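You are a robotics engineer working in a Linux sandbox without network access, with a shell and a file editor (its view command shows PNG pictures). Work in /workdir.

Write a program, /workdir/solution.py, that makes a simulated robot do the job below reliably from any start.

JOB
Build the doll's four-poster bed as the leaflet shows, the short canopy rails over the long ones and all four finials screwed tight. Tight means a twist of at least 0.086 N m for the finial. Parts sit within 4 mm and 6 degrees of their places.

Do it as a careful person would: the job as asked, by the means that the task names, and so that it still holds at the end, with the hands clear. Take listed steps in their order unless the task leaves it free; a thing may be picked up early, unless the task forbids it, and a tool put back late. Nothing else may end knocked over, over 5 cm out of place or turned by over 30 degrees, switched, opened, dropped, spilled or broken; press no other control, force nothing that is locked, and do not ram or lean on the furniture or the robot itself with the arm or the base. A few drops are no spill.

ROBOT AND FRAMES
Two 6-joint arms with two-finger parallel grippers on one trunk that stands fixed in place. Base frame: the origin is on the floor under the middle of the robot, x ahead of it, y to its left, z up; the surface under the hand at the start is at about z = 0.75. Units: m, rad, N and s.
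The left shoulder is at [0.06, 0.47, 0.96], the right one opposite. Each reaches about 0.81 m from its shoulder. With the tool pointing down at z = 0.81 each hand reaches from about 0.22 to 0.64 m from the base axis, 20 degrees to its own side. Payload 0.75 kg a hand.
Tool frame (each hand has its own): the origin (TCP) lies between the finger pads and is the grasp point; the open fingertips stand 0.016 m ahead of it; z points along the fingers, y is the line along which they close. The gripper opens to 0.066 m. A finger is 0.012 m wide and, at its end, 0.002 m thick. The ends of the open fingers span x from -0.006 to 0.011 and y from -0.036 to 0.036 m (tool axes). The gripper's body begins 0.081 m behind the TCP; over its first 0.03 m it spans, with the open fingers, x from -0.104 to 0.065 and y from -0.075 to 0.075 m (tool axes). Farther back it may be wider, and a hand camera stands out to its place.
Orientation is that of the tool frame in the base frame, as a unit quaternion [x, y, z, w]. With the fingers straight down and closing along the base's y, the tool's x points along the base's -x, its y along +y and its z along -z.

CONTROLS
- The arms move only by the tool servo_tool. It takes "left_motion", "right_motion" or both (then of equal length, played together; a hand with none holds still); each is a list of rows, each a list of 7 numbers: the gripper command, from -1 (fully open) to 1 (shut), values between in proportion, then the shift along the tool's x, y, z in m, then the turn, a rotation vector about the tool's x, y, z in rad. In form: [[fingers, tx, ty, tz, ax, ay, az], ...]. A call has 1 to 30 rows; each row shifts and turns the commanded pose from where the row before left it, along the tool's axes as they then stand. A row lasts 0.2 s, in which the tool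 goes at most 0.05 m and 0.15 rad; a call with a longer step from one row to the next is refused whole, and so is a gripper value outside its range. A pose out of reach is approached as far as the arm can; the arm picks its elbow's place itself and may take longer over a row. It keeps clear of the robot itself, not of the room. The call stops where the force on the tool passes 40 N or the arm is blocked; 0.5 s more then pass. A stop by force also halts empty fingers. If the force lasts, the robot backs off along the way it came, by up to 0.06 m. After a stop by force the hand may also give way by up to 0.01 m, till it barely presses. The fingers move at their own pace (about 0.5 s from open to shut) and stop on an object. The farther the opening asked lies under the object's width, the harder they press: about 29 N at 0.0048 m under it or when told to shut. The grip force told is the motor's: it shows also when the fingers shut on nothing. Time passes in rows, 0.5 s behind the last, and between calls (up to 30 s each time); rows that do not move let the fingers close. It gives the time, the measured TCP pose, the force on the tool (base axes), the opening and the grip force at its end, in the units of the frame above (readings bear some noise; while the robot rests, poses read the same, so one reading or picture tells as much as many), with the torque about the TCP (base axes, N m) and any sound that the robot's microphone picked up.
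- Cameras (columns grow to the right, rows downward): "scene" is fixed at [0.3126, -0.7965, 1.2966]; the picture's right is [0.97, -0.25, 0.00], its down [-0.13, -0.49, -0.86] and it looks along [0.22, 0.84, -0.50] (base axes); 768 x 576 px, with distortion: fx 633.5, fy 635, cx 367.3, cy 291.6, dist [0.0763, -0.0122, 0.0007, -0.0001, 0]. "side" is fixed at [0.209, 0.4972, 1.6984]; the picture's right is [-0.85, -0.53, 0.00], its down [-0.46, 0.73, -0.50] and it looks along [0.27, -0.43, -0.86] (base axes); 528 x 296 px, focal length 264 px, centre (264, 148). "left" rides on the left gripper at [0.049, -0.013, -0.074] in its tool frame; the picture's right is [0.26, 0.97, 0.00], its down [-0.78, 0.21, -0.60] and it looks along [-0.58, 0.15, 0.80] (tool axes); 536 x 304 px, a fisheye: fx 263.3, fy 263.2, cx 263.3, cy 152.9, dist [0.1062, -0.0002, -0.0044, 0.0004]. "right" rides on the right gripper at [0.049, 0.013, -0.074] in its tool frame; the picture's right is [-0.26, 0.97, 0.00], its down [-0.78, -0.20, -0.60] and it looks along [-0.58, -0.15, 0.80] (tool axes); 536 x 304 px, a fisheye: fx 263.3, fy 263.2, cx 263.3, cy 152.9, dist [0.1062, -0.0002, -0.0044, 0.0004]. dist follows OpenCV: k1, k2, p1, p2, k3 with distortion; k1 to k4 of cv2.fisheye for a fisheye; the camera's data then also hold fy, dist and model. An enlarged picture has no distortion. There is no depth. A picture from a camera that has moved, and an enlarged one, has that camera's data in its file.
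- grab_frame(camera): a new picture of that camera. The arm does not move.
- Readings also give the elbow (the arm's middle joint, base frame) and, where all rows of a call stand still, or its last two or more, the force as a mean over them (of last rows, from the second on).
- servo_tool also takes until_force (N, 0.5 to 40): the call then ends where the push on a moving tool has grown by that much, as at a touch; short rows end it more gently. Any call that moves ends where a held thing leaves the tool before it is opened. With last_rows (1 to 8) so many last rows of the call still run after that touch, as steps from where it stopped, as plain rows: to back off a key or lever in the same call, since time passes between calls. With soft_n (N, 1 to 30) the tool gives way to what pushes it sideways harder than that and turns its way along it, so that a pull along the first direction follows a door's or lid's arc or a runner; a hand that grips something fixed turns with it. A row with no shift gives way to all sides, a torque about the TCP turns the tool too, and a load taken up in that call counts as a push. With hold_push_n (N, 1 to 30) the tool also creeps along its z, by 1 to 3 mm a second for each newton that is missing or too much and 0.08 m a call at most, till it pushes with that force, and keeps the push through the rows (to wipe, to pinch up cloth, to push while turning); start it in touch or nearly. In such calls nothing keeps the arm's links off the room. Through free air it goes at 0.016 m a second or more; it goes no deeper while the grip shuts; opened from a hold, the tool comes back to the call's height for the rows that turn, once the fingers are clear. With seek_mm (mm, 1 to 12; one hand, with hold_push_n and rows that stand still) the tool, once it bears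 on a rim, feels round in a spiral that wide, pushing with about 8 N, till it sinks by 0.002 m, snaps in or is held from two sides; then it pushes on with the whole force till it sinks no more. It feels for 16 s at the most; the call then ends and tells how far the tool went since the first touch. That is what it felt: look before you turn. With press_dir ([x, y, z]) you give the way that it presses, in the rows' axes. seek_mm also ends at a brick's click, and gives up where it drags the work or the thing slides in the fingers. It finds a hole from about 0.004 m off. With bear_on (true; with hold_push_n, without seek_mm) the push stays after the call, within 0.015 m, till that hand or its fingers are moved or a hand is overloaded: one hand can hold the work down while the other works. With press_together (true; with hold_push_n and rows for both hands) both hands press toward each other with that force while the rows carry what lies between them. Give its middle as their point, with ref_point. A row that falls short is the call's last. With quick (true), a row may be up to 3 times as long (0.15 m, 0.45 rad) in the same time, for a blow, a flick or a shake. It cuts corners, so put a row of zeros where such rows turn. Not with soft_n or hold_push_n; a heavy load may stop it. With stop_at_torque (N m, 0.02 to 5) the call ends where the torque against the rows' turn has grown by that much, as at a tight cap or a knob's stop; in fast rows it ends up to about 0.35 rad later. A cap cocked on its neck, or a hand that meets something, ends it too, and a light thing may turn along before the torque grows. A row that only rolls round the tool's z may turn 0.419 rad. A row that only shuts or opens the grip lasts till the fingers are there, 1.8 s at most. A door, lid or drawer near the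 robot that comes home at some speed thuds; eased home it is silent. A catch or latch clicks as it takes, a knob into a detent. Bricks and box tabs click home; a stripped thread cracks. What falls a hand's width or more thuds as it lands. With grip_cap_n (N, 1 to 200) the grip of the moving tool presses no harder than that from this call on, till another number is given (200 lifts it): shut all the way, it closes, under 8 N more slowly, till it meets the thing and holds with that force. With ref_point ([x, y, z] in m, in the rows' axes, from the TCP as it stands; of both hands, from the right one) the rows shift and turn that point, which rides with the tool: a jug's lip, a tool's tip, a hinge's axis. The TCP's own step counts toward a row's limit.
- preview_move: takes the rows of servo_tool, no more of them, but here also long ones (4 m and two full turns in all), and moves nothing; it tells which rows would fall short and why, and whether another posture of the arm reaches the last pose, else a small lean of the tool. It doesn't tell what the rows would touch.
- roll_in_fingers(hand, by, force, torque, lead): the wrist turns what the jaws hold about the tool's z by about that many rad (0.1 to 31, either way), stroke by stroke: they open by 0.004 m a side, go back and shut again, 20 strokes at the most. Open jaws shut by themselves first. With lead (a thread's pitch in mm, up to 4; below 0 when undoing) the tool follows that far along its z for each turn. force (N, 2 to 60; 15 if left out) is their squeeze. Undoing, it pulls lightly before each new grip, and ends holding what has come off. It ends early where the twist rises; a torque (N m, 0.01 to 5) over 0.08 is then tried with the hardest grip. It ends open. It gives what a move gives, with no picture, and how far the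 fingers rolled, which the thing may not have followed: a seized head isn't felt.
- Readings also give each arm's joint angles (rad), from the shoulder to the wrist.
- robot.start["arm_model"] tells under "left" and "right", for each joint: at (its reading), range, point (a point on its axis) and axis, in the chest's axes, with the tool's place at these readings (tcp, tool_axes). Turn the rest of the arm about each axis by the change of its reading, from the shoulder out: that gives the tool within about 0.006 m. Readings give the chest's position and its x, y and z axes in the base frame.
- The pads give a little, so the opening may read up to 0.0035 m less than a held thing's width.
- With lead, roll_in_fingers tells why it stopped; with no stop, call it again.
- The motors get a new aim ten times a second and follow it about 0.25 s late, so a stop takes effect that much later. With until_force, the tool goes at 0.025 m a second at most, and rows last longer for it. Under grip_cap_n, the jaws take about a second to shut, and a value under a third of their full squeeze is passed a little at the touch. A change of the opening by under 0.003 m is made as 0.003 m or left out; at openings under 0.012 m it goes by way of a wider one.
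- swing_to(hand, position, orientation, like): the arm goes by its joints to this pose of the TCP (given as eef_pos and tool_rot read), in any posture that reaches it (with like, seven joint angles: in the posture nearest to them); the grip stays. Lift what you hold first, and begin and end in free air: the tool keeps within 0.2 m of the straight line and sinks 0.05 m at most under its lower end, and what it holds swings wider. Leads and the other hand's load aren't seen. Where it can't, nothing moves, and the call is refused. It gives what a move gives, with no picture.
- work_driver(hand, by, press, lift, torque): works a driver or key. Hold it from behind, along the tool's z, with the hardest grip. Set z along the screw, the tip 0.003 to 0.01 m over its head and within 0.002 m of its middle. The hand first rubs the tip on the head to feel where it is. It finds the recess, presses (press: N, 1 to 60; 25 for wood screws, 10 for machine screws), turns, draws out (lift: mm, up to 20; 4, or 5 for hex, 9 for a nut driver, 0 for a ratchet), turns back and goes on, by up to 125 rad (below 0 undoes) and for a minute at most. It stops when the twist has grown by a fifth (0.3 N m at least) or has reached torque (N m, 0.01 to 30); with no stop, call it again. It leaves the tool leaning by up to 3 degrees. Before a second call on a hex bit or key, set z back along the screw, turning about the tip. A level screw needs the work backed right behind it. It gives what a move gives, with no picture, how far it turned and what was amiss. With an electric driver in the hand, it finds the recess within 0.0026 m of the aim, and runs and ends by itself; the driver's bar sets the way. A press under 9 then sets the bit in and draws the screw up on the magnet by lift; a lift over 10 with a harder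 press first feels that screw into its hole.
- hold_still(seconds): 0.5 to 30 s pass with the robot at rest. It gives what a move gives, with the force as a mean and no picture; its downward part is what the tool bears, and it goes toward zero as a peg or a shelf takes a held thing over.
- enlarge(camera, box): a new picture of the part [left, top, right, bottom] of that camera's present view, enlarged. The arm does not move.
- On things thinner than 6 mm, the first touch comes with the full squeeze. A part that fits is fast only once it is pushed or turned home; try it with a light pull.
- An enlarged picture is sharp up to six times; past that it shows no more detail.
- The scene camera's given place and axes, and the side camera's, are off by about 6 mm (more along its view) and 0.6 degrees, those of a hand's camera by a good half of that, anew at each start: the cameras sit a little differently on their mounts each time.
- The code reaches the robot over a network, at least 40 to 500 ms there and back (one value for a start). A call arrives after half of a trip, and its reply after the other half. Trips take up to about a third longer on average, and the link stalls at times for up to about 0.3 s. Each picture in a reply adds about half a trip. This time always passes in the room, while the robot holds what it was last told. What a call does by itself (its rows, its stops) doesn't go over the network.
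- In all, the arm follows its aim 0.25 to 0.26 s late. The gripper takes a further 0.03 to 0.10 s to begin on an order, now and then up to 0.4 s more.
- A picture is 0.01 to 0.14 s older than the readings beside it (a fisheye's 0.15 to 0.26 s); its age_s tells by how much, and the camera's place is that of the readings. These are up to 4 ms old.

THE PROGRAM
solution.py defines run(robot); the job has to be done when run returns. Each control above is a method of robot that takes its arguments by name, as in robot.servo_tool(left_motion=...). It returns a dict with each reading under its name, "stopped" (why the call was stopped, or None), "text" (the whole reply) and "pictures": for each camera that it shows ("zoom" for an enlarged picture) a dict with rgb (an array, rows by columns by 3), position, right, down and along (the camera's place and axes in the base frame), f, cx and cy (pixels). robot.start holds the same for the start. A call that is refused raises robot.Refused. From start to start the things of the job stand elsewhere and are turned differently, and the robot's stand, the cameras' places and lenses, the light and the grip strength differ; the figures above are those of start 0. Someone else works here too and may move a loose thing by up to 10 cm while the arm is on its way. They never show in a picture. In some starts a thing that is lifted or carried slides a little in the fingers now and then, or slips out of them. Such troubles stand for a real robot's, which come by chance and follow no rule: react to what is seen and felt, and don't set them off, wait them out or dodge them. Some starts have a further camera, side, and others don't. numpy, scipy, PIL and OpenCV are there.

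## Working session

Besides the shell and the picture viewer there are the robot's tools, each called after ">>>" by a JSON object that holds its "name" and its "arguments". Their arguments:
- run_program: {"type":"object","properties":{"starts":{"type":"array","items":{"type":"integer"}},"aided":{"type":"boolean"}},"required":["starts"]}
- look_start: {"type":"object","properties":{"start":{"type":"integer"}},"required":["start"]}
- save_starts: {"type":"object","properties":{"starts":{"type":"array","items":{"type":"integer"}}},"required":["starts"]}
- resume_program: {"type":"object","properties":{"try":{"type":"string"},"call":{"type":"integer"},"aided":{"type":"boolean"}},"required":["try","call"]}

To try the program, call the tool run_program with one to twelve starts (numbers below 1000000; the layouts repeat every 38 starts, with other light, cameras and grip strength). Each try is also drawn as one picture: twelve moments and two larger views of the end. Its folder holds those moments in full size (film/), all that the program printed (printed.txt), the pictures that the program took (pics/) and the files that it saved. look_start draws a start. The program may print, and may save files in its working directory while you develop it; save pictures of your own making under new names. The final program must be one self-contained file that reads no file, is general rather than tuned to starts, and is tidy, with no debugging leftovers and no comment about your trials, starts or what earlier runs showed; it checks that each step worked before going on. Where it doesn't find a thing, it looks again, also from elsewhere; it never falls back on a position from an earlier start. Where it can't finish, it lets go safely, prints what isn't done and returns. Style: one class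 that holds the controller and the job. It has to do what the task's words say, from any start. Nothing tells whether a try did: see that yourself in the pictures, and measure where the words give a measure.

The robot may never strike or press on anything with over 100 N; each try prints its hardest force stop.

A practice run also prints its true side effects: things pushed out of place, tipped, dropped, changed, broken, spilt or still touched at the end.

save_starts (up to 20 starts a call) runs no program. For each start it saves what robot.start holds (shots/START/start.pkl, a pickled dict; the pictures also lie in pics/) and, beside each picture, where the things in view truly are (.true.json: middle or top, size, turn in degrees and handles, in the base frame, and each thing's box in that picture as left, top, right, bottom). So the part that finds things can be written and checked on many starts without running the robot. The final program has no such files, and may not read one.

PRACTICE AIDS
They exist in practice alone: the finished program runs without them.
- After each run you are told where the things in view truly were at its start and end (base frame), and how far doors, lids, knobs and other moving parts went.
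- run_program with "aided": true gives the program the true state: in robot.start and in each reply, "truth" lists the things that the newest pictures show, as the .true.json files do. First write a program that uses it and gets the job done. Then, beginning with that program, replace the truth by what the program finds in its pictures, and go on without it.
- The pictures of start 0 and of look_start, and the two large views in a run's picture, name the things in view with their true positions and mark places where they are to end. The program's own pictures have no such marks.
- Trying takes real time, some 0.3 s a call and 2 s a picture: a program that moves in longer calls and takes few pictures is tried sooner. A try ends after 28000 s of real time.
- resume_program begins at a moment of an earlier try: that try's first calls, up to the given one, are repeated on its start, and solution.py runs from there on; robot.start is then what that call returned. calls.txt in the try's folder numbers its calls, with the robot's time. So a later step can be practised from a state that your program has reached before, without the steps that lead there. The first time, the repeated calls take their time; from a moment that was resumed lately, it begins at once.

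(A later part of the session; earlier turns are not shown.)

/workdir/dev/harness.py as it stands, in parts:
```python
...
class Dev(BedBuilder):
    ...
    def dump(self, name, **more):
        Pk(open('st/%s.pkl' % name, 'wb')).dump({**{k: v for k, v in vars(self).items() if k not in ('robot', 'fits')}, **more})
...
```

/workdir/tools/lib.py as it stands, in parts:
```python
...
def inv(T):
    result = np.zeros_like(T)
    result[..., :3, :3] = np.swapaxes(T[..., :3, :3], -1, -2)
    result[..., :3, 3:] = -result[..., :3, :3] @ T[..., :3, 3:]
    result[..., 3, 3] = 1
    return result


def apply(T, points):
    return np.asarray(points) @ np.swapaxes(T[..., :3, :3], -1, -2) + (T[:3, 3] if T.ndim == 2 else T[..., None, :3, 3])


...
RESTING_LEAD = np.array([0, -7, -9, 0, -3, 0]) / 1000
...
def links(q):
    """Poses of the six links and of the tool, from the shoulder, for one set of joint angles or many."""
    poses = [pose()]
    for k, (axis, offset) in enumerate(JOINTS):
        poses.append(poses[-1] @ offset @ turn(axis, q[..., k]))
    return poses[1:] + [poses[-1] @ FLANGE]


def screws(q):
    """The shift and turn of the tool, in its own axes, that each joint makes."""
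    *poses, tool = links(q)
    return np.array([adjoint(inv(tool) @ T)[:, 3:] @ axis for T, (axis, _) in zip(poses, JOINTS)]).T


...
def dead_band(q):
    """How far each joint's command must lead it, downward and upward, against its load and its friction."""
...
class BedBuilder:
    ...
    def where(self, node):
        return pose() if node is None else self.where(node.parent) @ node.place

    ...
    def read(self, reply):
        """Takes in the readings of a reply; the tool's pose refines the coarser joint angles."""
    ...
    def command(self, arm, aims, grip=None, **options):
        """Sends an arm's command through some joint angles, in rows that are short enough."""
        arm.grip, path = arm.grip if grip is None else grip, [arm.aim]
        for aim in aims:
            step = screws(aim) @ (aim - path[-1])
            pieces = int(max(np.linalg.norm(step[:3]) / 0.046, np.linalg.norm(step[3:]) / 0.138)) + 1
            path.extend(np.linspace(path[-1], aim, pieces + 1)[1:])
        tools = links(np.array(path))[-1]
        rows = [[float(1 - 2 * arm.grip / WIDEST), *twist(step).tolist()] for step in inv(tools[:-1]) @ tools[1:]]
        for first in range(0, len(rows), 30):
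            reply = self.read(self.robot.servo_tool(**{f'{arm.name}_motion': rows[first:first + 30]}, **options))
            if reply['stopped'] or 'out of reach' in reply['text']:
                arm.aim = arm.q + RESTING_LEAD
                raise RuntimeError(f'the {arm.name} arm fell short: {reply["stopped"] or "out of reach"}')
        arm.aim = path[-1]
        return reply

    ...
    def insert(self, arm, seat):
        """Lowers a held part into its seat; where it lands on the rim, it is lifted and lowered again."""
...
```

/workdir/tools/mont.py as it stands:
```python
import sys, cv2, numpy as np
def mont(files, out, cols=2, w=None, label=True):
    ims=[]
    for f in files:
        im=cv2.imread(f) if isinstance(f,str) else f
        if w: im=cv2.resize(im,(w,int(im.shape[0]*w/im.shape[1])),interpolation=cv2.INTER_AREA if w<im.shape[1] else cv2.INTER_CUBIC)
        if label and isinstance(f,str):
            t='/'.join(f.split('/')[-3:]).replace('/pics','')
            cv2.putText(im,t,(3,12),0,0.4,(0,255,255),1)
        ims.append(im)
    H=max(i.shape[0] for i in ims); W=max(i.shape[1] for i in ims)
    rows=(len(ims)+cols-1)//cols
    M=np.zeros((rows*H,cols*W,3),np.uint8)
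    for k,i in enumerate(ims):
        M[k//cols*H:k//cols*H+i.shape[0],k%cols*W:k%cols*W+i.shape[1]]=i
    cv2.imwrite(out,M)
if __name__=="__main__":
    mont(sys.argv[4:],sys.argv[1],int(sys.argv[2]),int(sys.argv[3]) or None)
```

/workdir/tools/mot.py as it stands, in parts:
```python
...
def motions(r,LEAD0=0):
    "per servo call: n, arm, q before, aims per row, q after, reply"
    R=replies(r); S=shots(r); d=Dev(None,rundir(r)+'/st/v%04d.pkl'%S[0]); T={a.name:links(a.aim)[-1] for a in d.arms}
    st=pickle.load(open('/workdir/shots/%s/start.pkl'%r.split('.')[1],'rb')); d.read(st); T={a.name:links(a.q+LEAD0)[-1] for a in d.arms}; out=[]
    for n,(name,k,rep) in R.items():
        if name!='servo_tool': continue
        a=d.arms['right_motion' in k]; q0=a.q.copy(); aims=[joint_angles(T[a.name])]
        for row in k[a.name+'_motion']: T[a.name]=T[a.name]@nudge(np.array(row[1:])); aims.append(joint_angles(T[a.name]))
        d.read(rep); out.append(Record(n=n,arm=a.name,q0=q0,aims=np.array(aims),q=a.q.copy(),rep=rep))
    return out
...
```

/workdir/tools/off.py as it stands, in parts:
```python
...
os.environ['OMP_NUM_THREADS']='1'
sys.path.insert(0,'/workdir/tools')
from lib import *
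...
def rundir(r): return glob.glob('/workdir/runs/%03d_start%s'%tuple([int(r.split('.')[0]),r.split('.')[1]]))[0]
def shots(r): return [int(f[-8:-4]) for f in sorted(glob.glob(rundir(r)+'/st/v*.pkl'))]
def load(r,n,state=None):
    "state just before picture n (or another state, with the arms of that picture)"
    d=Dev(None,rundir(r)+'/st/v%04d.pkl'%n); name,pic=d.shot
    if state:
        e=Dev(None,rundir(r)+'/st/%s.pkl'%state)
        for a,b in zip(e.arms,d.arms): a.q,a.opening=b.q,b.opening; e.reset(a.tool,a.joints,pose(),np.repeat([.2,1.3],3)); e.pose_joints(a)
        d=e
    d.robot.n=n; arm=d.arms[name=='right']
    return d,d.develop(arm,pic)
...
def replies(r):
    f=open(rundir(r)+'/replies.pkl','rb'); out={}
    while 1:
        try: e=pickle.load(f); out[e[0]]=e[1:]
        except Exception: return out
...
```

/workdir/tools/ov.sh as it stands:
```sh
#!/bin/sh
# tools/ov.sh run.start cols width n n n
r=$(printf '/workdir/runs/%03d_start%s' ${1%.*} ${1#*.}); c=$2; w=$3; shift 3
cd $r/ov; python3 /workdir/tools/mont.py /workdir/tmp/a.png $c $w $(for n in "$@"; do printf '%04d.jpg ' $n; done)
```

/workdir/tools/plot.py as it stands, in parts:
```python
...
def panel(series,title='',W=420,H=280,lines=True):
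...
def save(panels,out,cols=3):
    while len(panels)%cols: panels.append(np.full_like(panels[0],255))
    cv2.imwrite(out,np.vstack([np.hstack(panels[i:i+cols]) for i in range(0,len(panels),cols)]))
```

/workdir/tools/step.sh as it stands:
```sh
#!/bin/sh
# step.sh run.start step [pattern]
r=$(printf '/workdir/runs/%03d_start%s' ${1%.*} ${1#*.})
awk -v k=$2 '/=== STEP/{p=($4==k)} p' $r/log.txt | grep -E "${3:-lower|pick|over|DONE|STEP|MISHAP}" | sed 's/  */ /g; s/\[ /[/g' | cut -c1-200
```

```bash
cd /workdir && tools/ov.sh 22.13 4 400 1109 1205 1211 1217 1220 1223 1226 1229; cat > tmp/t.py <<'E'
import sys; sys.path.insert(0,'/workdir/tools')
from off import *
R=replies('22.13'); np.set_printoptions(precision=2)
S=shots('22.13')
for n in range(1203,1227):
    name,k,r=R[n]
    if name!='servo_tool': continue
    d=Dev(None,rundir('22.13')+'/st/v%04d.pkl'%max(s for s in S if s<n)); d.read(r); a=d.arms[1]; f=d.nodes[29]
    print(n,len(k['right_motion']),'op %.1f'%(r['right_opening']*1e3),'q',a.q,'F',r['right_contact_force'],'fin in tool',apply(inv(d.where(a.tool))@d.where(f),[0,0,.0095])*1e3)
E
python3 tmp/t.py
```

```text
1203 13 op 20.4 q [ 0.79  0.8   0.83 -0.77  0.81  0.97] F [-14.7, -17.2, -0.1] fin in tool [ 1.69  3.23 13.35]
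1204 14 op 33.4 q [ 0.45  0.89  0.66  0.8   0.97 -1.11] F [-24.7, -10.5, -3.5] fin in tool [ 0.59 -2.1  12.86]
1206 4 op 19.9 q [ 0.51  0.74  0.94  0.69  0.66 -0.92] F [21.3, 9.2, 0.9] fin in tool [3.3  0.85 9.63]
1207 2 op 20.0 q [ 0.59  0.67  1.07  0.32  0.44 -0.41] F [19.6, 11.2, 0.1] fin in tool [3.38 0.85 9.55]
1208 2 op 19.3 q [ 0.67  0.67  1.07 -0.34  0.44  0.38] F [-14.7, -14.5, -0.6] fin in tool [3.11 1.06 9.86]
1209 4 op 19.7 q [ 0.75  0.74  0.95 -0.7   0.66  0.85] F [-12.8, -15.4, 0.7] fin in tool [3.4  2.18 9.44]
1210 13 op 32.6 q [ 0.45  0.89  0.67  0.81  0.97 -1.11] F [-24.2, -10.1, -3.9] fin in tool [ 1.91  1.05 10.62]
1212 4 op 19.4 q [ 0.52  0.72  0.98  0.68  0.64 -0.91] F [21.0, 11.0, -0.3] fin in tool [ 2.06 -2.42 11.98]
1213 2 op 19.0 q [ 0.59  0.66  1.09  0.29  0.43 -0.37] F [20.5, 11.0, 0.7] fin in tool [ 1.65 -0.17 13.01]
1214 2 op 18.2 q [ 0.68  0.66  1.1  -0.37  0.44  0.42] F [-11.4, -11.6, 0.3] fin in tool [ 0.77  2.47 14.09]
1215 4 op 16.7 q [ 0.75  0.73  0.96 -0.71  0.68  0.88] F [-13.6, -17.7, -0.3] fin in tool [ 2.31  6.25 12.1 ]
1216 13 op 32.8 q [ 0.45  0.85  0.75  0.81  0.93 -1.12] F [-22.6, -9.8, -3.6] fin in tool [ 2.   -4.33 13.33]
1218 4 op 16.6 q [ 0.52  0.65  1.11  0.7   0.56 -0.91] F [20.2, 9.1, -0.9] fin in tool [-2.12 -4.51 20.03]
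1219 6 op 33.5 q [ 0.46  0.76  0.91  0.84  0.85 -1.16] F [-20.2, -8.8, -1.8] fin in tool [-2.82 -7.15 18.36]
1221 4 op 16.2 q [ 0.52  0.59  1.21  0.69  0.5  -0.89] F [19.4, 8.8, -1.7] fin in tool [-3.73  2.53 21.68]
1222 6 op 33.1 q [ 0.46  0.68  1.06  0.86  0.77 -1.19] F [-18.1, -7.6, -1.9] fin in tool [-4.69 -3.09 21.64]
1224 4 op 15.8 q [ 0.52  0.53  1.32  0.67  0.42 -0.85] F [18.5, 6.1, 0.1] fin in tool [-4.43  9.2  23.49]
1225 6 op 32.8 q [ 0.45  0.6   1.2   0.89  0.69 -1.2 ] F [-16.0, -6.1, -1.2] fin in tool [-6.35 -0.5  21.98]
```

View /workdir/tmp/a.png

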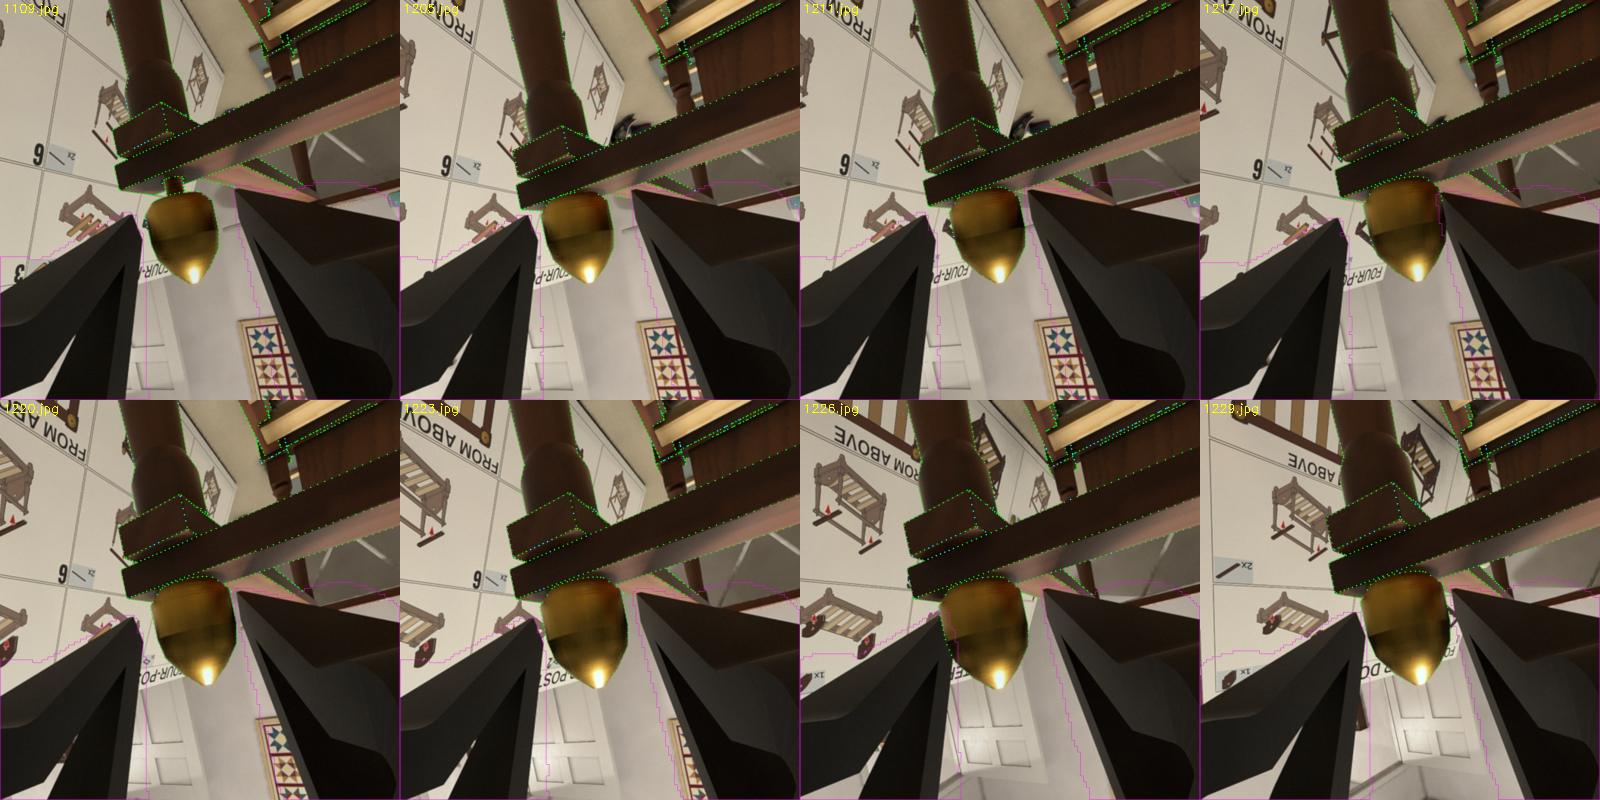

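```bash
cd /workdir && grep -E "STEP|MISH|pick|over |clasp|slat 14" runs/022_start16/log.txt | awk '{n=substr($1,2)+0} n>90' | sed 's/  */ /g; s/\[ /[/g' | cut -c1-150 | head -75
```

```text
#95 === STEP 0 task02 fit a slat cpu 17 09:11:01
#95 pick left 14 (34,0,11 t30 w26)
#97 trk slat 14 q0.99 l97:197/0.99 h1 [-0.2 -0.5 -0. 0. 0. 0.3]
#100 clasp left opening 24.9 of 26.0
#102 trk slat 14 q0.88 l102:129/0.88 h1 [0.4 -0.3 -0.3 -2.4 -3.6 0.9]
#103 MISHAP RuntimeError('the left arm fell short: stopped in row 8 (left hand): the held thing left the tool; the commanded pose is now the measured 
#103 === STEP re task03 recover cpu 18 09:11:15
#122 === STEP fi14 task04 find a slat cpu 19 09:11:54
#124 see l slat 14 n143 q0.90 s1.1 [8.3 -1.1 1.4 -5.8 -5.6 -0.4]
#127 LOST slat 14 q0.32 l127:326/0.32 h3 [-0. 0. 0. 0. 0. 0.] 0.32 0.32 0.32
#129 LOST slat 14 q0.36 l129:366/0.36 h3 [-0. 0. 0. 0. 0. 0.] 0.36 0.36 0.36
#131 trk slat 14 q0.83 l131:293/0.83 h1 [-0.7 0.2 0.3 -7.9 0.9 -0.2]
#131 === STEP 0 task05 fit a slat cpu 23 09:12:14
#131 pick left 15 (34,0,11 t30 w26)
#136 clasp left opening 24.9 of 26.0
#157 === STEP 1 task06 fit a slat cpu 27 09:12:53
#157 pick left 17 (-74,0,15 t40 w26)
#163 clasp left opening 24.9 of 26.0
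#165 over right (31,0,12 t10 w26) [481.2 55.3 979.9]
#174 clasp right opening 25.0 of 26.0
#203 === STEP 2 task07 fit a slat cpu 36 09:14:43
#203 pick left 16 (-74,0,15 t40 w26)
#210 clasp left opening 24.9 of 26.0
#212 over right (31,0,12 t10 w26) [335.4 65.5 994. ]
#219 clasp right opening 24.9 of 26.0
#255 === STEP 3 task08 fit a slat cpu 41 09:15:41
#255 pick left 14 (-66,6,5 t90 w10)
#257 trk slat 14 q0.72 l257:185/0.72 h3 [3.8 -1. 7.1 7.1 4.7 19.5] 0.57 0.67 0.72
#260 clasp left opening 0.0 of 10.0
#260 MISHAP RuntimeError('the fingers did not get hold of the slat') install/install/fetch/pick/pick/close_in/clasp/clasp
#260 === STEP re task09 recover cpu 42 09:15:48
#279 LOST slat 14 q0.01 l279:356/0.01 h3 [0. 0. 0. 0. 0. 0.] 0.01 0.48 0.50
#281 trk slat 14 q0.79 l281:291/0.79 h1 [0.5 0.6 -0.6 -2.4 0.2 2.2]
#284 === STEP 3 task10 fit a slat cpu 44 09:16:28
#284 pick left 14 (64,6,5 t90 w10)
#287 trk slat 14 q0.88 l287:175/0.88 h1 [0.5 -0.1 1.7 0.1 -7.5 -7.5]
#290 clasp left opening 0.0 of 10.0
#290 MISHAP RuntimeError('the fingers did not get hold of the slat') install/install/fetch/pick/pick/close_in/clasp/clasp
#290 === STEP re task11 recover cpu 44 09:16:36
#309 LOST slat 14 q0.02 l309:330/0.02 h3 [0. 0. -0. 0. 0. 0.] 0.02 0.02 0.51
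#311 trk slat 14 q0.80 l311:314/0.80 h3 [0.1 -0. -2.2 -2.1 5.3 -0.9] 0.01 0.80 0.83
#314 === STEP 3 task12 fit a slat cpu 46 09:17:20
#314 pick left 14 (50,6,5 t90 w10)
#317 trk slat 14 q0.82 l317:213/0.82 h1 [-0. -0.2 1.7 0.6 -3.3 -0. ]
#320 clasp left opening 0.0 of 10.0
#320 MISHAP RuntimeError('the fingers did not get hold of the slat') install/install/fetch/pick/pick/close_in/clasp/clasp
#320 === STEP re task13 recover cpu 47 09:17:28
#341 trk slat 14 q0.88 l341:247/0.88 h2 [-2. 0.4 2. -5.5 -0.3 -3.7] 0.85 0.88
#344 === STEP 3 task14 fit a slat cpu 49 09:18:08
#344 pick left 14 (30,6,5 t90 w10)
#346 trk slat 14 q0.78 l346:181/0.78 h1 [0.6 0.1 -0.6 -0. 1.1 -1. ]
#349 clasp left opening 0.0 of 10.0
#349 MISHAP RuntimeError('the fingers did not get hold of the slat') install/install/fetch/pick/pick/close_in/clasp/clasp
#349 === STEP re task15 recover cpu 49 09:18:15
#367 LOST slat 14 q0.01 l367:344/0.01 h3 [0. 0. 0. 0. 0. 0.] 0.01 0.50 0.01
#369 trk slat 14 q0.87 l369:302/0.87 h2 [-0. 0.1 -4.2 -3.7 6.5 2.5] 0.02 0.87
#372 === STEP 3 task16 fit a slat cpu 51 09:19:00
#372 pick left 14 (30,6,5 t90 w10)
#374 trk slat 14 q0.78 l374:245/0.78 h1 [-0.4 -0.3 2.5 0.9 -6.7 0.5]
#377 clasp left opening 0.0 of 10.0
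#377 MISHAP RuntimeError('the fingers did not get hold of the slat') install/install/fetch/pick/pick/close_in/clasp/clasp
#377 === STEP re task17 recover cpu 52 09:19:07
#399 LOST slat 14 q0.03 l399:359/0.03 h3 [0. 0. 0. 0. 0. 0.] 0.03 0.03 0.50
#401 LOST slat 14 q0.02 l401:305/0.02 h3 [0. 0. 0. 0. 0. 0.] 0.02 0.02 0.02
#404 LOST slat 14 q0.01 l404:315/0.01 h3 [0. 0. 0. 0. 0. 0.] 0.01 0.01 0.51
#407 === STEP fi14 task18 find a slat cpu 54 09:20:08
#409 see l slat 14 n128 q0.89 s3.2 [-23.2 2.7 5.7 -48.3 29.7 -61.5]
#412 trk slat 14 q0.98 l412:322/0.98 h1 [0.3 1.2 1.9 56.2 -28.3 8.7]
#412 === STEP 3 task19 fit a slat cpu 57 09:20:18
#412 pick left 14 (56,0,16 t30 w26)
#414 trk slat 14 q1.00 l414:162/1.00 h1 [-0.3 -0.6 0.1 0.8 -0. -1.3]
#419 clasp left opening 25.0 of 26.0
#421 trk slat 14 q0.93 l421:118/0.93 h1 [-0.1 -1. 0.1 -3.9 2.7 13.2]
#421 over right (-32,0,12 t20 w26) [411. 12.5 967.6]
#425 trk slat 14 q0.92 r425:181/0.92 h1 [-0. -0.1 1. 1.9 3.7 -1.2]
```

```bash
cd /workdir && tools/ov.sh 22.16 4 400 124 127 131 257 287 412 440 444 ; tools/step.sh 22.16 3 "lower" | head -12; ls runs/022_start16/ov | awk -F. '$1>425 && $1<460' | tr '\n' ' '
```

```text
#447 lower 1 [-0.7 1.6 12.8 -0.5 1.6 13.3] -> [-2. 1.7 5.7 -2.8 1.7 6.3] sd [1. 1.2 1.8] aside [0.]
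#454 lower 1 [-0.2 0.2 12.3 -0.9 0.2 11.8] -> [0.3 1. 4.6 -0.4 1. 6.2] sd [0.9 1.1 1.6] aside [0.7 -0.6 -0. 1. -0.6 -0. ]
#461 lower 1 [0. 1.2 11.7 0.2 1.2 12. ] -> [-1.5 1. 5.8 -1.3 1. 6.4] sd [0.8 1.1 1.6] aside [0.4 -0.8 -0. 0.9 -0.8 -0. ]
#468 lower 1 [-0.5 1. 12.5 -0.2 1. 13.4] -> [0.3 1.5 4.4 -0.1 1.4 6.4] sd [0.9 1.1 1.6] aside [0.9 -1. -0. 1.2 -1. -0. ]
#475 lower 1 [-0.1 0.7 11.5 -0.1 0.7 11.5] -> [-2.3 1.1 5.9 -2.3 1.1 6.7] sd [0.8 1.1 1.6] aside [0.6 -1.3 -0. 1. -1.3 -0. ]
#496 lower 1 [-1.3 1. 14.4 -1.1 1. 14.5] -> [-0.7 0.4 5.2 -0.6 0.4 5.5] sd [0.8 1.1 1.4] aside [1.3 -1.4 -0. 1.6 -1.4 -0. ]
#503 lower 1 [-0.2 0.9 12.1 -0.6 0.9 12.6] -> [0.5 1.1 4.3 0.3 1.1 6.6] sd [0.7 1.1 1.4] aside [1.3 -1.3 -0. 1.5 -1.3 -0. ]
#510 lower 1 [0.2 -0. 12.8 0.7 -0. 12.6] -> [-1.4 1.3 5.5 -0.6 1.3 6.5] sd [0.7 1.2 1.4] aside [0.8 -1.4 -0. 1.1 -1.4 -0. ]
#517 lower 1 [-0.2 1.1 13.2 -0.1 1.1 13.3] -> [1.1 0.2 6.2 0.5 0.2 6.6] sd [0.7 1.1 1.4] aside [1.2 -1.6 -0. 1. -1.6 -0. ]
#524 lower 1 [-0.1 0.2 11.6 0. 0.2 12.2] -> [0.4 -0.4 3.2 1. -0.5 6.5] sd [0.9 1.5 2. ] aside [0.6 -1.4 -0. 0.7 -1.3 -0. ]
#545 lower 1 [-1.7 0.9 13.5 -1.1 0.9 13.9] -> [0.2 2.3 2.9 0.9 2.3 6.1] sd [0.8 1.1 1.6] aside [0.3 -0.9 -0. 0.2 -0.9 -0. ]
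#552 lower 1 [-1.2 1. 12.8 -1.9 1. 13.4] -> [-1.4 0.2 5.5 -2.3 0.2 5.8] sd [0.7 1. 1.4] aside [0.2 -1.6 -0. -0.2 -1.5 -0. ]
0434.jpg 0435.jpg 0438.jpg 0439.jpg 0440.jpg 0441.jpg 0444.jpg 0445.jpg 0446.jpg 0447.jpg 0451.jpg 0452.jpg 0453.jpg 0454.jpg 0458.jpg 0459.jpg 
```

View /workdir/tmp/a.png

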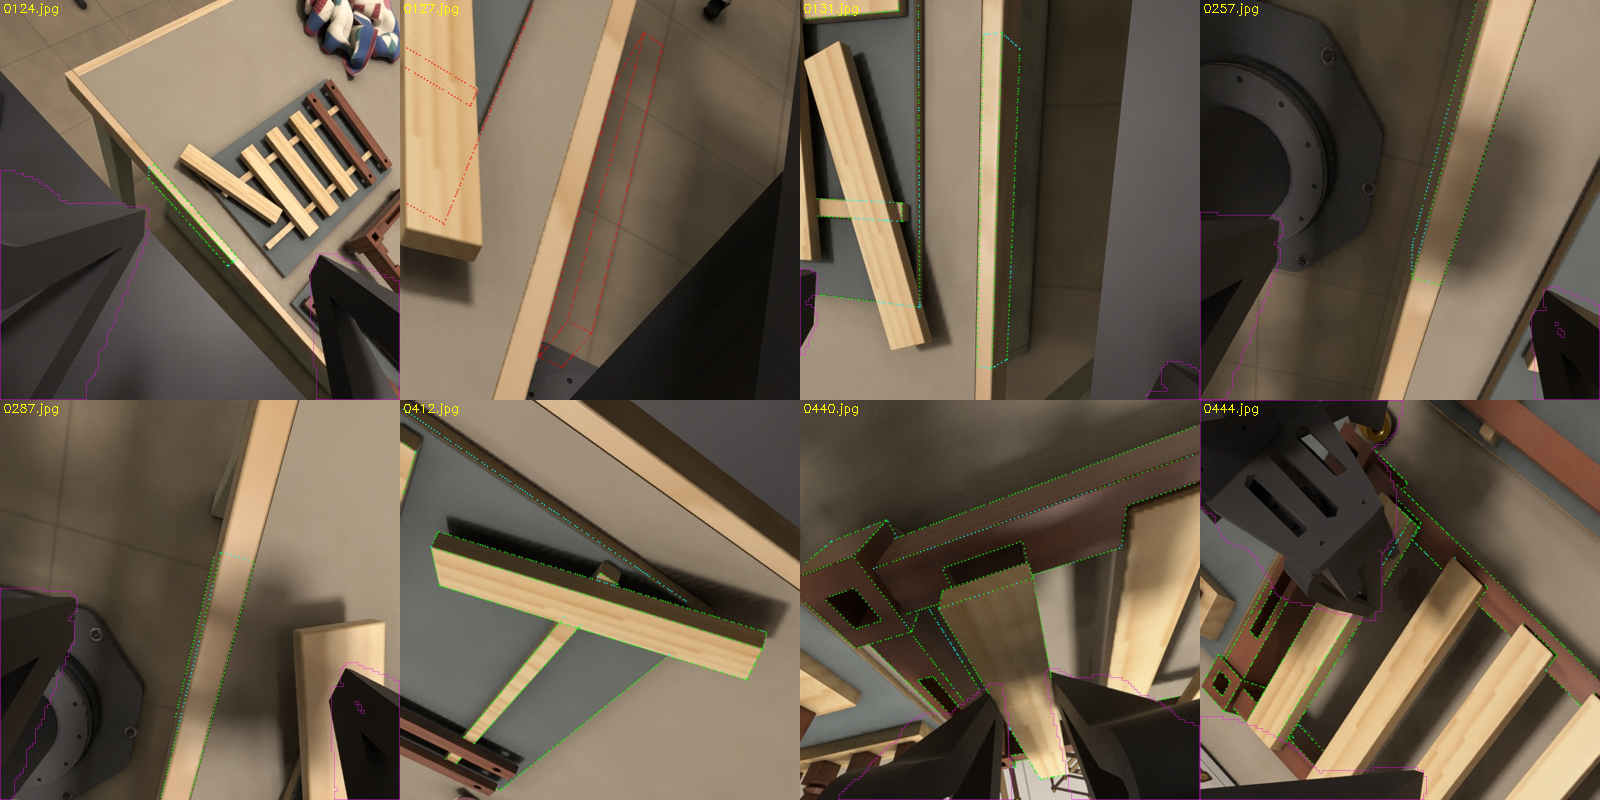

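```bash
cd /workdir && cat tools/band.py tools/mot.py tools/plot.py | cut -c1-260; sed -n 1,3p runs/022_start2/calls.txt | cut -c1-200; grep -h TEXT runs/022_start*/log.txt | sed 's/^#[0-9]* //; s/[0-9.]\+/N/g' | sort | uniq -c | sort -rn | head
```

```text
import sys; sys.path.insert(0,'/workdir/tools')
from mot import *
for r in sys.argv[1:]:
    E=[]
    for m in motions(r,-RESTING_LEAD):
        q=m.q0.copy()
        for a in m.aims[1:]:
            b=dead_band(a); q=np.clip(q,a-b[1],a-b[0])
        if len(m.aims)>3: E.append(np.where(np.abs(m.q-m.q0)>0.005,m.q-q,np.nan))
    E=np.array(E)*1e3; print(r,np.nanmedian(E,0), np.nanmedian(np.abs(E),0)*1.48)
import sys; sys.path.insert(0,'/workdir/tools')
from off import *
def motions(r,LEAD0=0):
    "per servo call: n, arm, q before, aims per row, q after, reply"
    R=replies(r); S=shots(r); d=Dev(None,rundir(r)+'/st/v%04d.pkl'%S[0]); T={a.name:links(a.aim)[-1] for a in d.arms}
    st=pickle.load(open('/workdir/shots/%s/start.pkl'%r.split('.')[1],'rb')); d.read(st); T={a.name:links(a.q+LEAD0)[-1] for a in d.arms}; out=[]
    for n,(name,k,rep) in R.items():
        if name!='servo_tool': continue
        a=d.arms['right_motion' in k]; q0=a.q.copy(); aims=[joint_angles(T[a.name])]
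        for row in k[a.name+'_motion']: T[a.name]=T[a.name]@nudge(np.array(row[1:])); aims.append(joint_angles(T[a.name]))
        d.read(rep); out.append(Record(n=n,arm=a.name,q0=q0,aims=np.array(aims),q=a.q.copy(),rep=rep))
    return out
if __name__=='__main__':
    r=sys.argv[1]; a,b=map(int,sys.argv[2:4])
    for m in motions(r):
        if a<=m.n<=b: print(m.n,m.arm[0],len(m.aims)-1,'daim',np.rint((m.aims[-1]-m.aims[0])*1e3).astype(int),'dq',np.rint((m.q-m.q0)*1e3).astype(int),'aim-q',(m.aims[-1]-m.q)*1e3,np.rint(m.rep[m.arm+'_contact_force']).astype(int))
import cv2, numpy as np
COL=[(200,0,0),(0,140,0),(0,0,220),(0,150,200),(180,0,180),(120,120,0),(80,80,80),(0,0,0),(255,120,120),(0,220,0),(120,120,255),(0,220,220)]
def panel(series,title='',W=420,H=280,lines=True):
    im=np.full((H,W,3),255,np.uint8)
    X=np.concatenate([np.asarray(s[0],float) for s in series]);Y=np.concatenate([np.asarray(s[1],float) for s in series])
    x0,x1,y0,y1=X.min(),X.max()+1e-12,Y.min(),Y.max()+1e-12
    f=lambda x,y:(int(45+(x-x0)/(x1-x0)*(W-55)),int(H-20-(y-y0)/(y1-y0)*(H-40)))
    for k in range(5):
        y=y0+(y1-y0)*k/4; x=x0+(x1-x0)*k/4
        cv2.line(im,f(x0,y),f(x1,y),(230,230,230)); cv2.putText(im,'%.3g'%y,(0,f(x0,y)[1]+4),0,0.35,(0,0,0)); cv2.putText(im,'%.3g'%x,(f(x,y0)[0]-15,H-5),0,0.35,(0,0,0))
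    if y0<0<y1: cv2.line(im,f(x0,0),f(x1,0),(150,150,150))
    for i,s in enumerate(series):
        P=[f(x,y) for x,y in zip(s[0],s[1])]
        for p in P: cv2.circle(im,p,2,COL[i%12],-1)
        if lines:
            for a,b in zip(P,P[1:]): cv2.line(im,a,b,COL[i%12],1,cv2.LINE_AA)
    cv2.putText(im,title,(50,12),0,0.45,(0,0,0))
    return im
def save(panels,out,cols=3):
    while len(panels)%cols: panels.append(np.full_like(panels[0],255))
    cv2.imwrite(out,np.vstack([np.hstack(panels[i:i+cols]) for i in range(0,len(panels),cols)]))
1 3.6 s servo_tool
2 6.7 s servo_tool
3 9.9 s servo_tool
      3 TEXT stops so far: N, the hardest at N N
      2 TEXT stopped in row N (right hand): the held thing left the tool; the commanded pose is now the measured one
      2 TEXT stopped in row N (left hand): the held thing left the tool; the commanded pose is now the measured one
      2 TEXT heard: thud, thud, thud, thud
      1 TEXT stopped in row N (right hand): the force on the tool passed its limit at N N (the readings are from after the stop); the commanded pose is now the measured one
```

```bash
cd /workdir && cat > tmp/t.py <<'E'
import sys; sys.path.insert(0,'/workdir/tools')
from mot import *
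import plot
D=[]
for r in ('22.2','22.13','22.5'):
    for m in motions(r):
        q=m.q0.copy(); dirn=np.zeros(6); sp=np.zeros(6); run=np.zeros(6)
        for a in m.aims[1:]:
            b=dead_band(a); q2=np.clip(q,a-b[1],a-b[0]); mv=np.abs(q2-q)>1e-5
            run=np.where(mv&(np.sign(q2-q)!=dirn),0,run)+np.abs(q2-q); dirn=np.where(mv,np.sign(q2-q),dirn); sp=np.where(mv,np.abs(q2-q),sp); q=q2
        D.append((r,m.arm,m.n,m.q-q,dirn,sp,run,m.aims[-1],m.q))
pickle.dump(D,open('D.pkl','wb'))
P=[]
for j in range(5):
    S=[d for d in D if d[0]=='22.2' and d[1]=='right' and d[6][j]>0.004 and abs(d[3][j])<0.012]
    for f,t in ((lambda d:d[2],'n'),(lambda d:np.log10(d[5][j]),'logspeed'),(lambda d:(d[7][j]/(2*np.pi/4096))%1,'tick'),(lambda d:d[8][j],'q')):
        P.append(plot.panel([([f(d) for d in S if d[4][j]==s],[d[3][j]*1e3 for d in S if d[4][j]==s]) for s in (-1,1)],'j%d vs %s'%(j,t),W=390,H=210,lines=False))
plot.save(P,'/workdir/tmp/a.png',4)
E
python3 tmp/t.py
```

```text
(no output)
```

View /workdir/tmp/a.png

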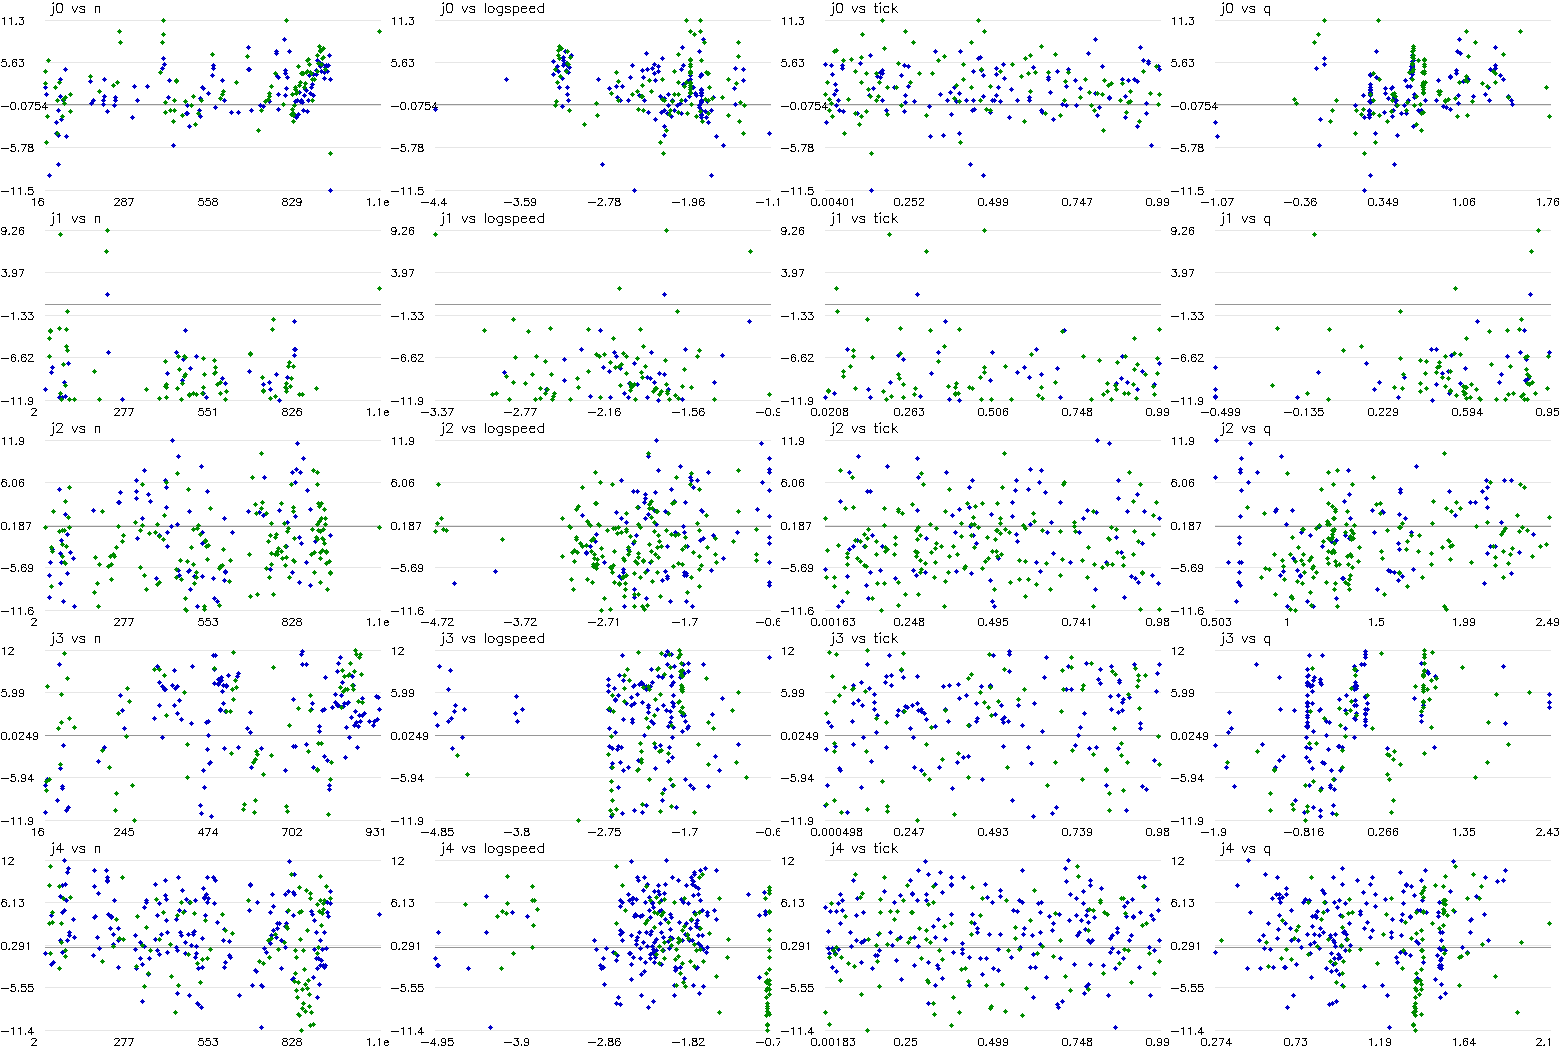

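```bash
cd /workdir && cat > tmp/t.py <<'E'
import sys; sys.path.insert(0,'/workdir/tools')
from mot import *
np.set_printoptions(precision=1)
M=motions('22.16',RESTING_LEAD)
base=None
for m in M:
    if 440<m.n<480 and m.arm=='right':
        q=m.q0.copy()
        if base is None: base=m.aims[0]-m.q0
        A=m.aims-base
        print(m.n,len(A)-1,'aim',(A[-1]-M0)*1e3 if 'M0' in dir() else (M0:=m.q0.copy()),'q',(m.q-M0)*1e3,'F',m.rep['right_contact_force'])
print(dead_band(M0)*1e3, M0*10); T=links(M0)[-1]; print(T[:3,:3]@screws(M0)[:3]*10)
E
python3 tmp/t.py | sed 's/  */ /g'
```

```text
442 4 aim [ 0.7 0.6 1.5 -0.3 0.8 0.8] q [ -5.5 8.2 14.1 -3. -37.2 14.1] F [3.0, 2.5, 4.6]
443 8 aim [ 2.7 72.2 20.7 -11.9 -58.1 21.6] q [ -5.8 21.4 18.4 -4.9 -59.8 16.2] F [2.5, 2.6, 10.1]
448 5 aim [ -5. 0.4 14.4 5.2 -18.3 1.4] q [ -6.5 -1.8 19.7 8.9 -32.1 2.2] F [9.2, 9.0, -8.0]
449 3 aim [ -3.9 51.7 18.5 -5.4 -40.7 15.3] q [ -8. 6.5 19.7 6.6 -42. 3.6] F [-1.1, -0.2, 5.0]
450 7 aim [ 1.3 68. 29.1 -16.8 -65.9 32.2] q [ -8.2 16.2 32. -7.8 -70.4 19.4] F [3.8, 2.9, 4.8]
455 5 aim [ -1.7 -0.1 0.7 9.8 -16.7 0.2] q [ -7.3 -7.6 20. 14.5 -25.8 0.2] F [-2.6, -2.0, -7.5]
456 4 aim [ -5.3 53.2 16.4 0.3 -40.1 12.6] q [ -9.2 8.2 18.1 5.7 -41.9 8.8] F [0.3, 1.3, 5.0]
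457 7 aim [ 0.5 69.1 27.2 -8.6 -64.1 28.1] q [ -6.2 18. 25.2 -6.5 -63.1 26.6] F [2.5, 1.5, 7.8]
462 5 aim [ -5.7 -1.1 5.8 3.2 -23.5 6.8] q [ -9.2 -3.8 24.9 9.8 -37.3 7.5] F [-1.3, -0.6, -7.1]
463 3 aim [ 0.6 50.4 21.1 -6.8 -45.3 19. ] q [ -6.9 3.7 25.2 -4.5 -49.6 21. ] F [1.4, 0.5, 3.9]
464 8 aim [ -3.7 66. 34.1 -13.9 -70.4 30.2] q [-10.8 14.4 37.2 -6.8 -80. 23.1] F [3.0, 2.6, 5.1]
469 5 aim [ -2.4 0.2 1. 11.1 -17.5 -0.8] q [ -8.2 -3. 21.8 7.3 -32.7 9.3] F [-1.1, -2.3, -8.6]
470 3 aim [ -6.3 51.7 17.4 7.8 -39.7 3.6] q [-10.8 7.1 21.2 11.5 -45.8 5.3] F [-0.5, -0.6, 4.7]
471 7 aim [ 0.2 66.3 30.1 -6.7 -64.4 25.6] q [ -7.7 17.1 26.7 -0.4 -67.3 21.2] F [2.3, 2.3, 8.5]
476 5 aim [ -7.1 -2.4 5.5 8.6 -20.9 0.4] q [-12.3 -6.7 21.4 18.5 -32.9 -6.6] F [-0.4, -0.4, -7.3]
[[ -2.4 -41.4 -11.4 -3.3 -4.3 -2.8]
 [ 2.4 -1.4 2. 1.2 3.3 2.8]] [ 6.8 5.9 15.2 -3.3 8.2 7.9]
[[-2.9 -1. -2.7 -1.1 -1.2 0. ]
 [ 4.3 -0.8 -2.2 0.9 -1.6 0. ]
 [-0. -5.2 -3. -0.4 -0.3 0. ]]
```

```bash
cd /workdir && L=runs/022_start17/log.txt; grep -n MISHAP $L | head -6 | cut -c1-220; f(){ awk -v a=$1 -v b=$2 '{n=substr($1,2)+0} n>=a && n<=b' $L | grep -E "$3" | sed 's/  */ /g; s/\[ /[/g' | cut -c1-170; }; tools/step.sh 22.17 4 "STEP|pick|over|frame|headb|lower" | head -30;  tools/step.sh 22.17 16 "STEP|pick|over|frame|lower|finial" | head -50
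```

```text
261:#216 MISHAP RuntimeError('the left arm fell short: stopped in row 4 (left hand): the held thing left the tool; the commanded pose is now the measured one') install/install/fetch/hand_over/hand_over/travel/follow/driv
319:#319 MISHAP RuntimeError('the frame is not where it should be') install/install/insert/lower/lower/line_up/sight
345:#341 MISHAP RuntimeError('the frame is not where it should be') install/install/insert/line_up/sight
550:#616 MISHAP RuntimeError('the right arm fell short: stopped in row 8 (right hand): the held thing left the tool; the commanded pose is now the measured one') install/install/fetch/pick/pick/glide/drive/drive/command
789:#867 MISHAP RuntimeError('the frame is not where it should be') install/install/insert/line_up/sight
823:#931 MISHAP RuntimeError('a frame is not to be seen') search
#287 === STEP 4 task09 fit a headboard cpu 47 09:16:21
#287 pick right 20 (0,-22,84 t60 w8)
#290 trk headboard 20 q0.90 r290:184/0.90 h1 [-0.4 -0.2 -0.1 -0.9 -1.1 0.6]
#295 trk headboard 20 q0.75 r295:84/0.75 h3 [-0.1 0.4 0.5 10.6 -9.6 3.5] 0.75 0.72 0.75
#295 over left (0,22,84 t15 w8) [335.3 6.6 955.8]
#299 trk headboard 20 q0.96 l299:223/0.96 h1 [-0. -0.1 0.5 -6.6 3.5 0.8]
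#307 trk headboard 20 q0.93 r306:158/0.94 l307:141/0.92 h1 [-0.4 0.2 0.4 3.7 2. 0.4]
#313 trk frame 8 q0.53 r310:415/0.22 r311:304/0.51 l312:126/0.86 l313:310/0.82 h9 [-0.1 -0.1 0. 0. 0. 0.9] 0.53 0.53 0.53 0.53 0.53 0.53 0.53 0.53 0.53
#313 trk headboard 20 q0.86 r310:237/0.84 r311:220/0.79 l312:83/0.99 l313:148/0.92 h1 [-0.1 -0.3 -0.3 -0.6 -1.1 -0.1]
#319 LOST frame 8 q0.41 r316:361/0.07 r317:191/0.45 l318:41/1.00 l319:254/0.71 h9 [0. 0. 0. 0. 0. 0.] 0.41 0.41 0.41 0.41 0.42 0.41 0.41 0.41 0.42
#319 trk headboard 20 q0.83 r316:199/0.75 r317:148/0.89 l318:41/0.99 l319:111/0.83 h1 [0. 0. 0. 1.8 0.1 -2.2]
#319 MISHAP RuntimeError('the frame is not where it should be') install/install/insert/lower/lower/line_up/sight
#338 === STEP 4 task11 fit a headboard cpu 55 09:18:13
#341 LOST frame 8 q0.24 l340:76/0.00 l341:316/0.30 h5 [0. -0. 0. 0. 0. 0.] 0.24 0.30 0.30 0.44 0.44
#341 trk headboard 20 q0.83 l340:36/0.97 l341:95/0.78 h1 [-0.8 0. -0.2 3.3 7.7 -11.1]
#341 MISHAP RuntimeError('the frame is not where it should be') install/install/insert/line_up/sight
#365 === STEP 4 task13 fit a headboard cpu 58 09:19:40
#370 trk frame 8 q0.67 r367:472/0.69 r368:513/0.76 l369:86/0.27 l370:333/0.62 h9 [0. -0.1 -0. 0.1 0. -1.4] 0.67 0.68 0.67 0.67 0.68 0.68 0.67 0.66 0.68
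#370 trk headboard 20 q0.83 r367:165/0.79 r368:164/0.80 l369:62/0.87 l370:181/0.88 h9 [-3.3 6.8 -6. 199. 66.5 -13. ] 0.23 0.70 0.73 0.77 0.78 0.83 0.84 0.77 0.72
#376 trk frame 8 q0.80 r373:439/0.72 r374:436/0.82 l375:86/0.88 l376:220/0.88 h1 [-0.1 0.1 -0. 0. 0. -0.5]
#376 trk headboard 20 q0.85 r373:134/0.82 r374:113/0.80 l375:70/0.95 l376:146/0.88 h1 [0. -0. 0.2 2. 1.3 -1.8]
#376 lower 8 [0.4 1.4 17.3 0.4 1.4 17.4] -> [0.3 -0.6 10.1 0.1 -0.6 10.4] sd [1.2 1.5 1.1] aside [0.]
#381 trk frame 8 q0.80 r378:418/0.73 r379:431/0.80 l380:80/0.94 l381:215/0.91 h1 [0. 0.1 0. -0. 0. -0.7]
#381 trk headboard 20 q0.83 r378:111/0.85 r379:120/0.71 l380:65/0.95 l381:127/0.86 h1 [0. 0.2 -0.1 4.9 0.5 -0.3]
#381 lower -3 [0.3 -0.6 10.1 0.1 -0.6 10.4] -> [0.6 -0.3 -0.1 0.7 -0.3 -0.1] sd [1.7 1.6 1.3] aside [0.]
#388 trk frame 8 q0.80 l385:128/0.86 l386:330/0.83 r387:416/0.75 r388:434/0.80 h1 [-0. 0. 0. -0. -0. 0.]
#388 trk headboard 20 q0.82 l385:106/0.98 l386:156/0.97 r387:155/0.78 r388:148/0.60 h1 [0.5 -0.7 -0.1 3.4 -4.6 6.8]
#827 === STEP 16 task28 fit a finial cpu 122 09:33:35
#827 pick right 27 (-10,0,12 t78 w21)
#829 trk finial 27 q0.79 r829:62/0.79 h1 [0. -0.2 -0. -1.7 0.1 -0.2]
#834 trk finial 27 q0.87 r834:48/0.87 h1 [0. 0.6 0.1 1.6 5.1 13.5]
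#837 trk finial 27 q0.89 r837:50/0.89 h1 [0.1 0. -0.1 -3.5 15.7 0.7]
#840 trk finial 27 q0.89 l839:43/0.86 r840:53/0.92 h1 [-0.6 0.1 -0.2 -0.3 14. 1.7]
#844 trk finial 27 q0.76 l843:44/0.71 r844:47/0.80 h5 [0. -0.5 0.2 -3.5 -2.1 -11.2] 0.67 0.70 0.76 0.72 0.77
#844 lower -3 [0.1 -0.3 7.2] -> [-0.3 -0.1 0.8] sd [1.7 2.3 1.3] aside [0.]
#849 trk finial 27 q0.80 l848:42/0.78 r849:48/0.83 h1 [0. 0.1 -0.2 0.1 0.8 1.4]
#849 lower -3 [0.3 -0.4 6.6] -> [-0.2 -0.1 0.7] sd [1.4 1.8 1.2] aside [0.1 0.1 -0. ]
#854 trk finial 27 q0.76 l853:42/0.74 r854:49/0.79 h1 [-0. 0. -0.1 1.6 0.3 0.9]
#854 lower -3 [-0.2 -1.2 7.3] -> [-0.1 -0.1 0.7] sd [1.3 1.7 1.1] aside [0.2 0.1 -0. ]
#859 trk finial 27 q0.78 l858:44/0.74 r859:46/0.82 h1 [-0. 0.1 0. 1.4 -1.8 1.1]
#859 lower -3 [-0.7 0.4 6.4] -> [0. 0.1 0.7] sd [1.3 1.7 1.1] aside [0.1 0.1 -0. ]
#864 trk finial 27 q0.82 l863:45/0.83 r864:46/0.81 h1 [-0. -0. 0.1 1. 1.1 -0.4]
#864 lower -3 [0.1 -0.5 7.2] -> [-0.1 -0.2 0.8] sd [1.2 1.7 1.1] aside [0.1 0. -0. ]
#867 trk finial 27 q0.83 l866:41/0.89 r867:53/0.78 h1 [-0.2 0. -0. 0.6 -0.2 0.4]
#867 MISHAP RuntimeError('the frame is not where it should be') install/install/insert/line_up/sight
```

```bash
cd /workdir && tools/ov.sh 22.17 4 400 310 316 341 369 863 864 866 867 ; tools/step.sh 22.17 16 "trk|LOST" | tail -9 | cut -c1-130; ls runs/022_start17/ov | awk -F. '$1>867 && $1<935' | tr '\n' ' '; awk '{n=substr($1,2)+0} n>867 && n<=935' runs/022_start17/log.txt | grep -E "frame|STEP" | sed 's/  */ /g' | cut -c1-130
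```

```text
#859 trk finial 27 q0.78 l858:44/0.74 r859:46/0.82 h1 [-0. 0.1 0. 1.4 -1.8 1.1]
#864 trk long rail 13 q0.89 l863:127/0.95 r864:84/0.82 h1 [0. 0. 0. 0.2 -0.1 0.2]
#864 trk short rail 19 q0.84 l863:192/0.97 r864:143/0.67 h1 [0. -0. -0. -0.2 0.1 -0.7]
#864 trk post 22 q0.85 l863:98/0.82 r864:79/0.88 h1 [0. 0.1 -0. -0.8 0.1 0. ]
#864 trk finial 27 q0.82 l863:45/0.83 r864:46/0.81 h1 [-0. -0. 0.1 1. 1.1 -0.4]
#867 LOST long rail 13 q0.21 l866:98/0.24 r867:65/0.16 h5 [0. 0. 0. 0. 0. 0.] 0.21 0.21 0.21 0.40 0.21
#867 LOST short rail 19 q0.11 l866:189/0.05 r867:102/0.22 h5 [-0. 0. 0. 0. 0. 0.] 0.11 0.11 0.11 0.11 0.11
#867 LOST post 22 q0.33 l866:93/0.34 r867:51/0.31 h5 [0. 0. 0. 0. 0. 0.] 0.33 0.33 0.33 0.39 0.39
#867 trk finial 27 q0.83 l866:41/0.89 r867:53/0.78 h1 [-0.2 0. -0. 0.6 -0.2 0.4]
0872.jpg 0875.jpg 0879.jpg 0881.jpg 0884.jpg 0886.jpg 0889.jpg 0891.jpg 0894.jpg 0896.jpg 0899.jpg 0901.jpg 0903.jpg 0905.jpg 0908.jpg 0910.jpg 0912.jpg 0914.jpg 0917.jpg 0919.jpg 0921.jpg 0923.jpg 0926.jpg 0929.jpg 0931.jpg 0934.jpg #875 LOST frame 8 q0.07 l875:408/0.07 h3 [0. 0. 0. 0. 0. 0.] 0.07 0.07 0.07
#879 LOST frame 8 q0.05 l879:431/0.05 h3 [-0. -0. 0. 0. 0. 0.] 0.05 0.05 0.05
#881 LOST frame 8 q0.03 l881:491/0.03 h3 [0. 0. 0. 0. 0. 0.] 0.03 0.03 0.03
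#884 LOST frame 8 q0.09 l884:624/0.09 h3 [0. 0. 0. 0. 0. 0.] 0.09 0.09 0.09
#884 === STEP fi8 task30 find a frame cpu 130 09:37:22
#931 MISHAP RuntimeError('a frame is not to be seen') search
#931 === STEP re task31 recover cpu 192 09:41:57
```

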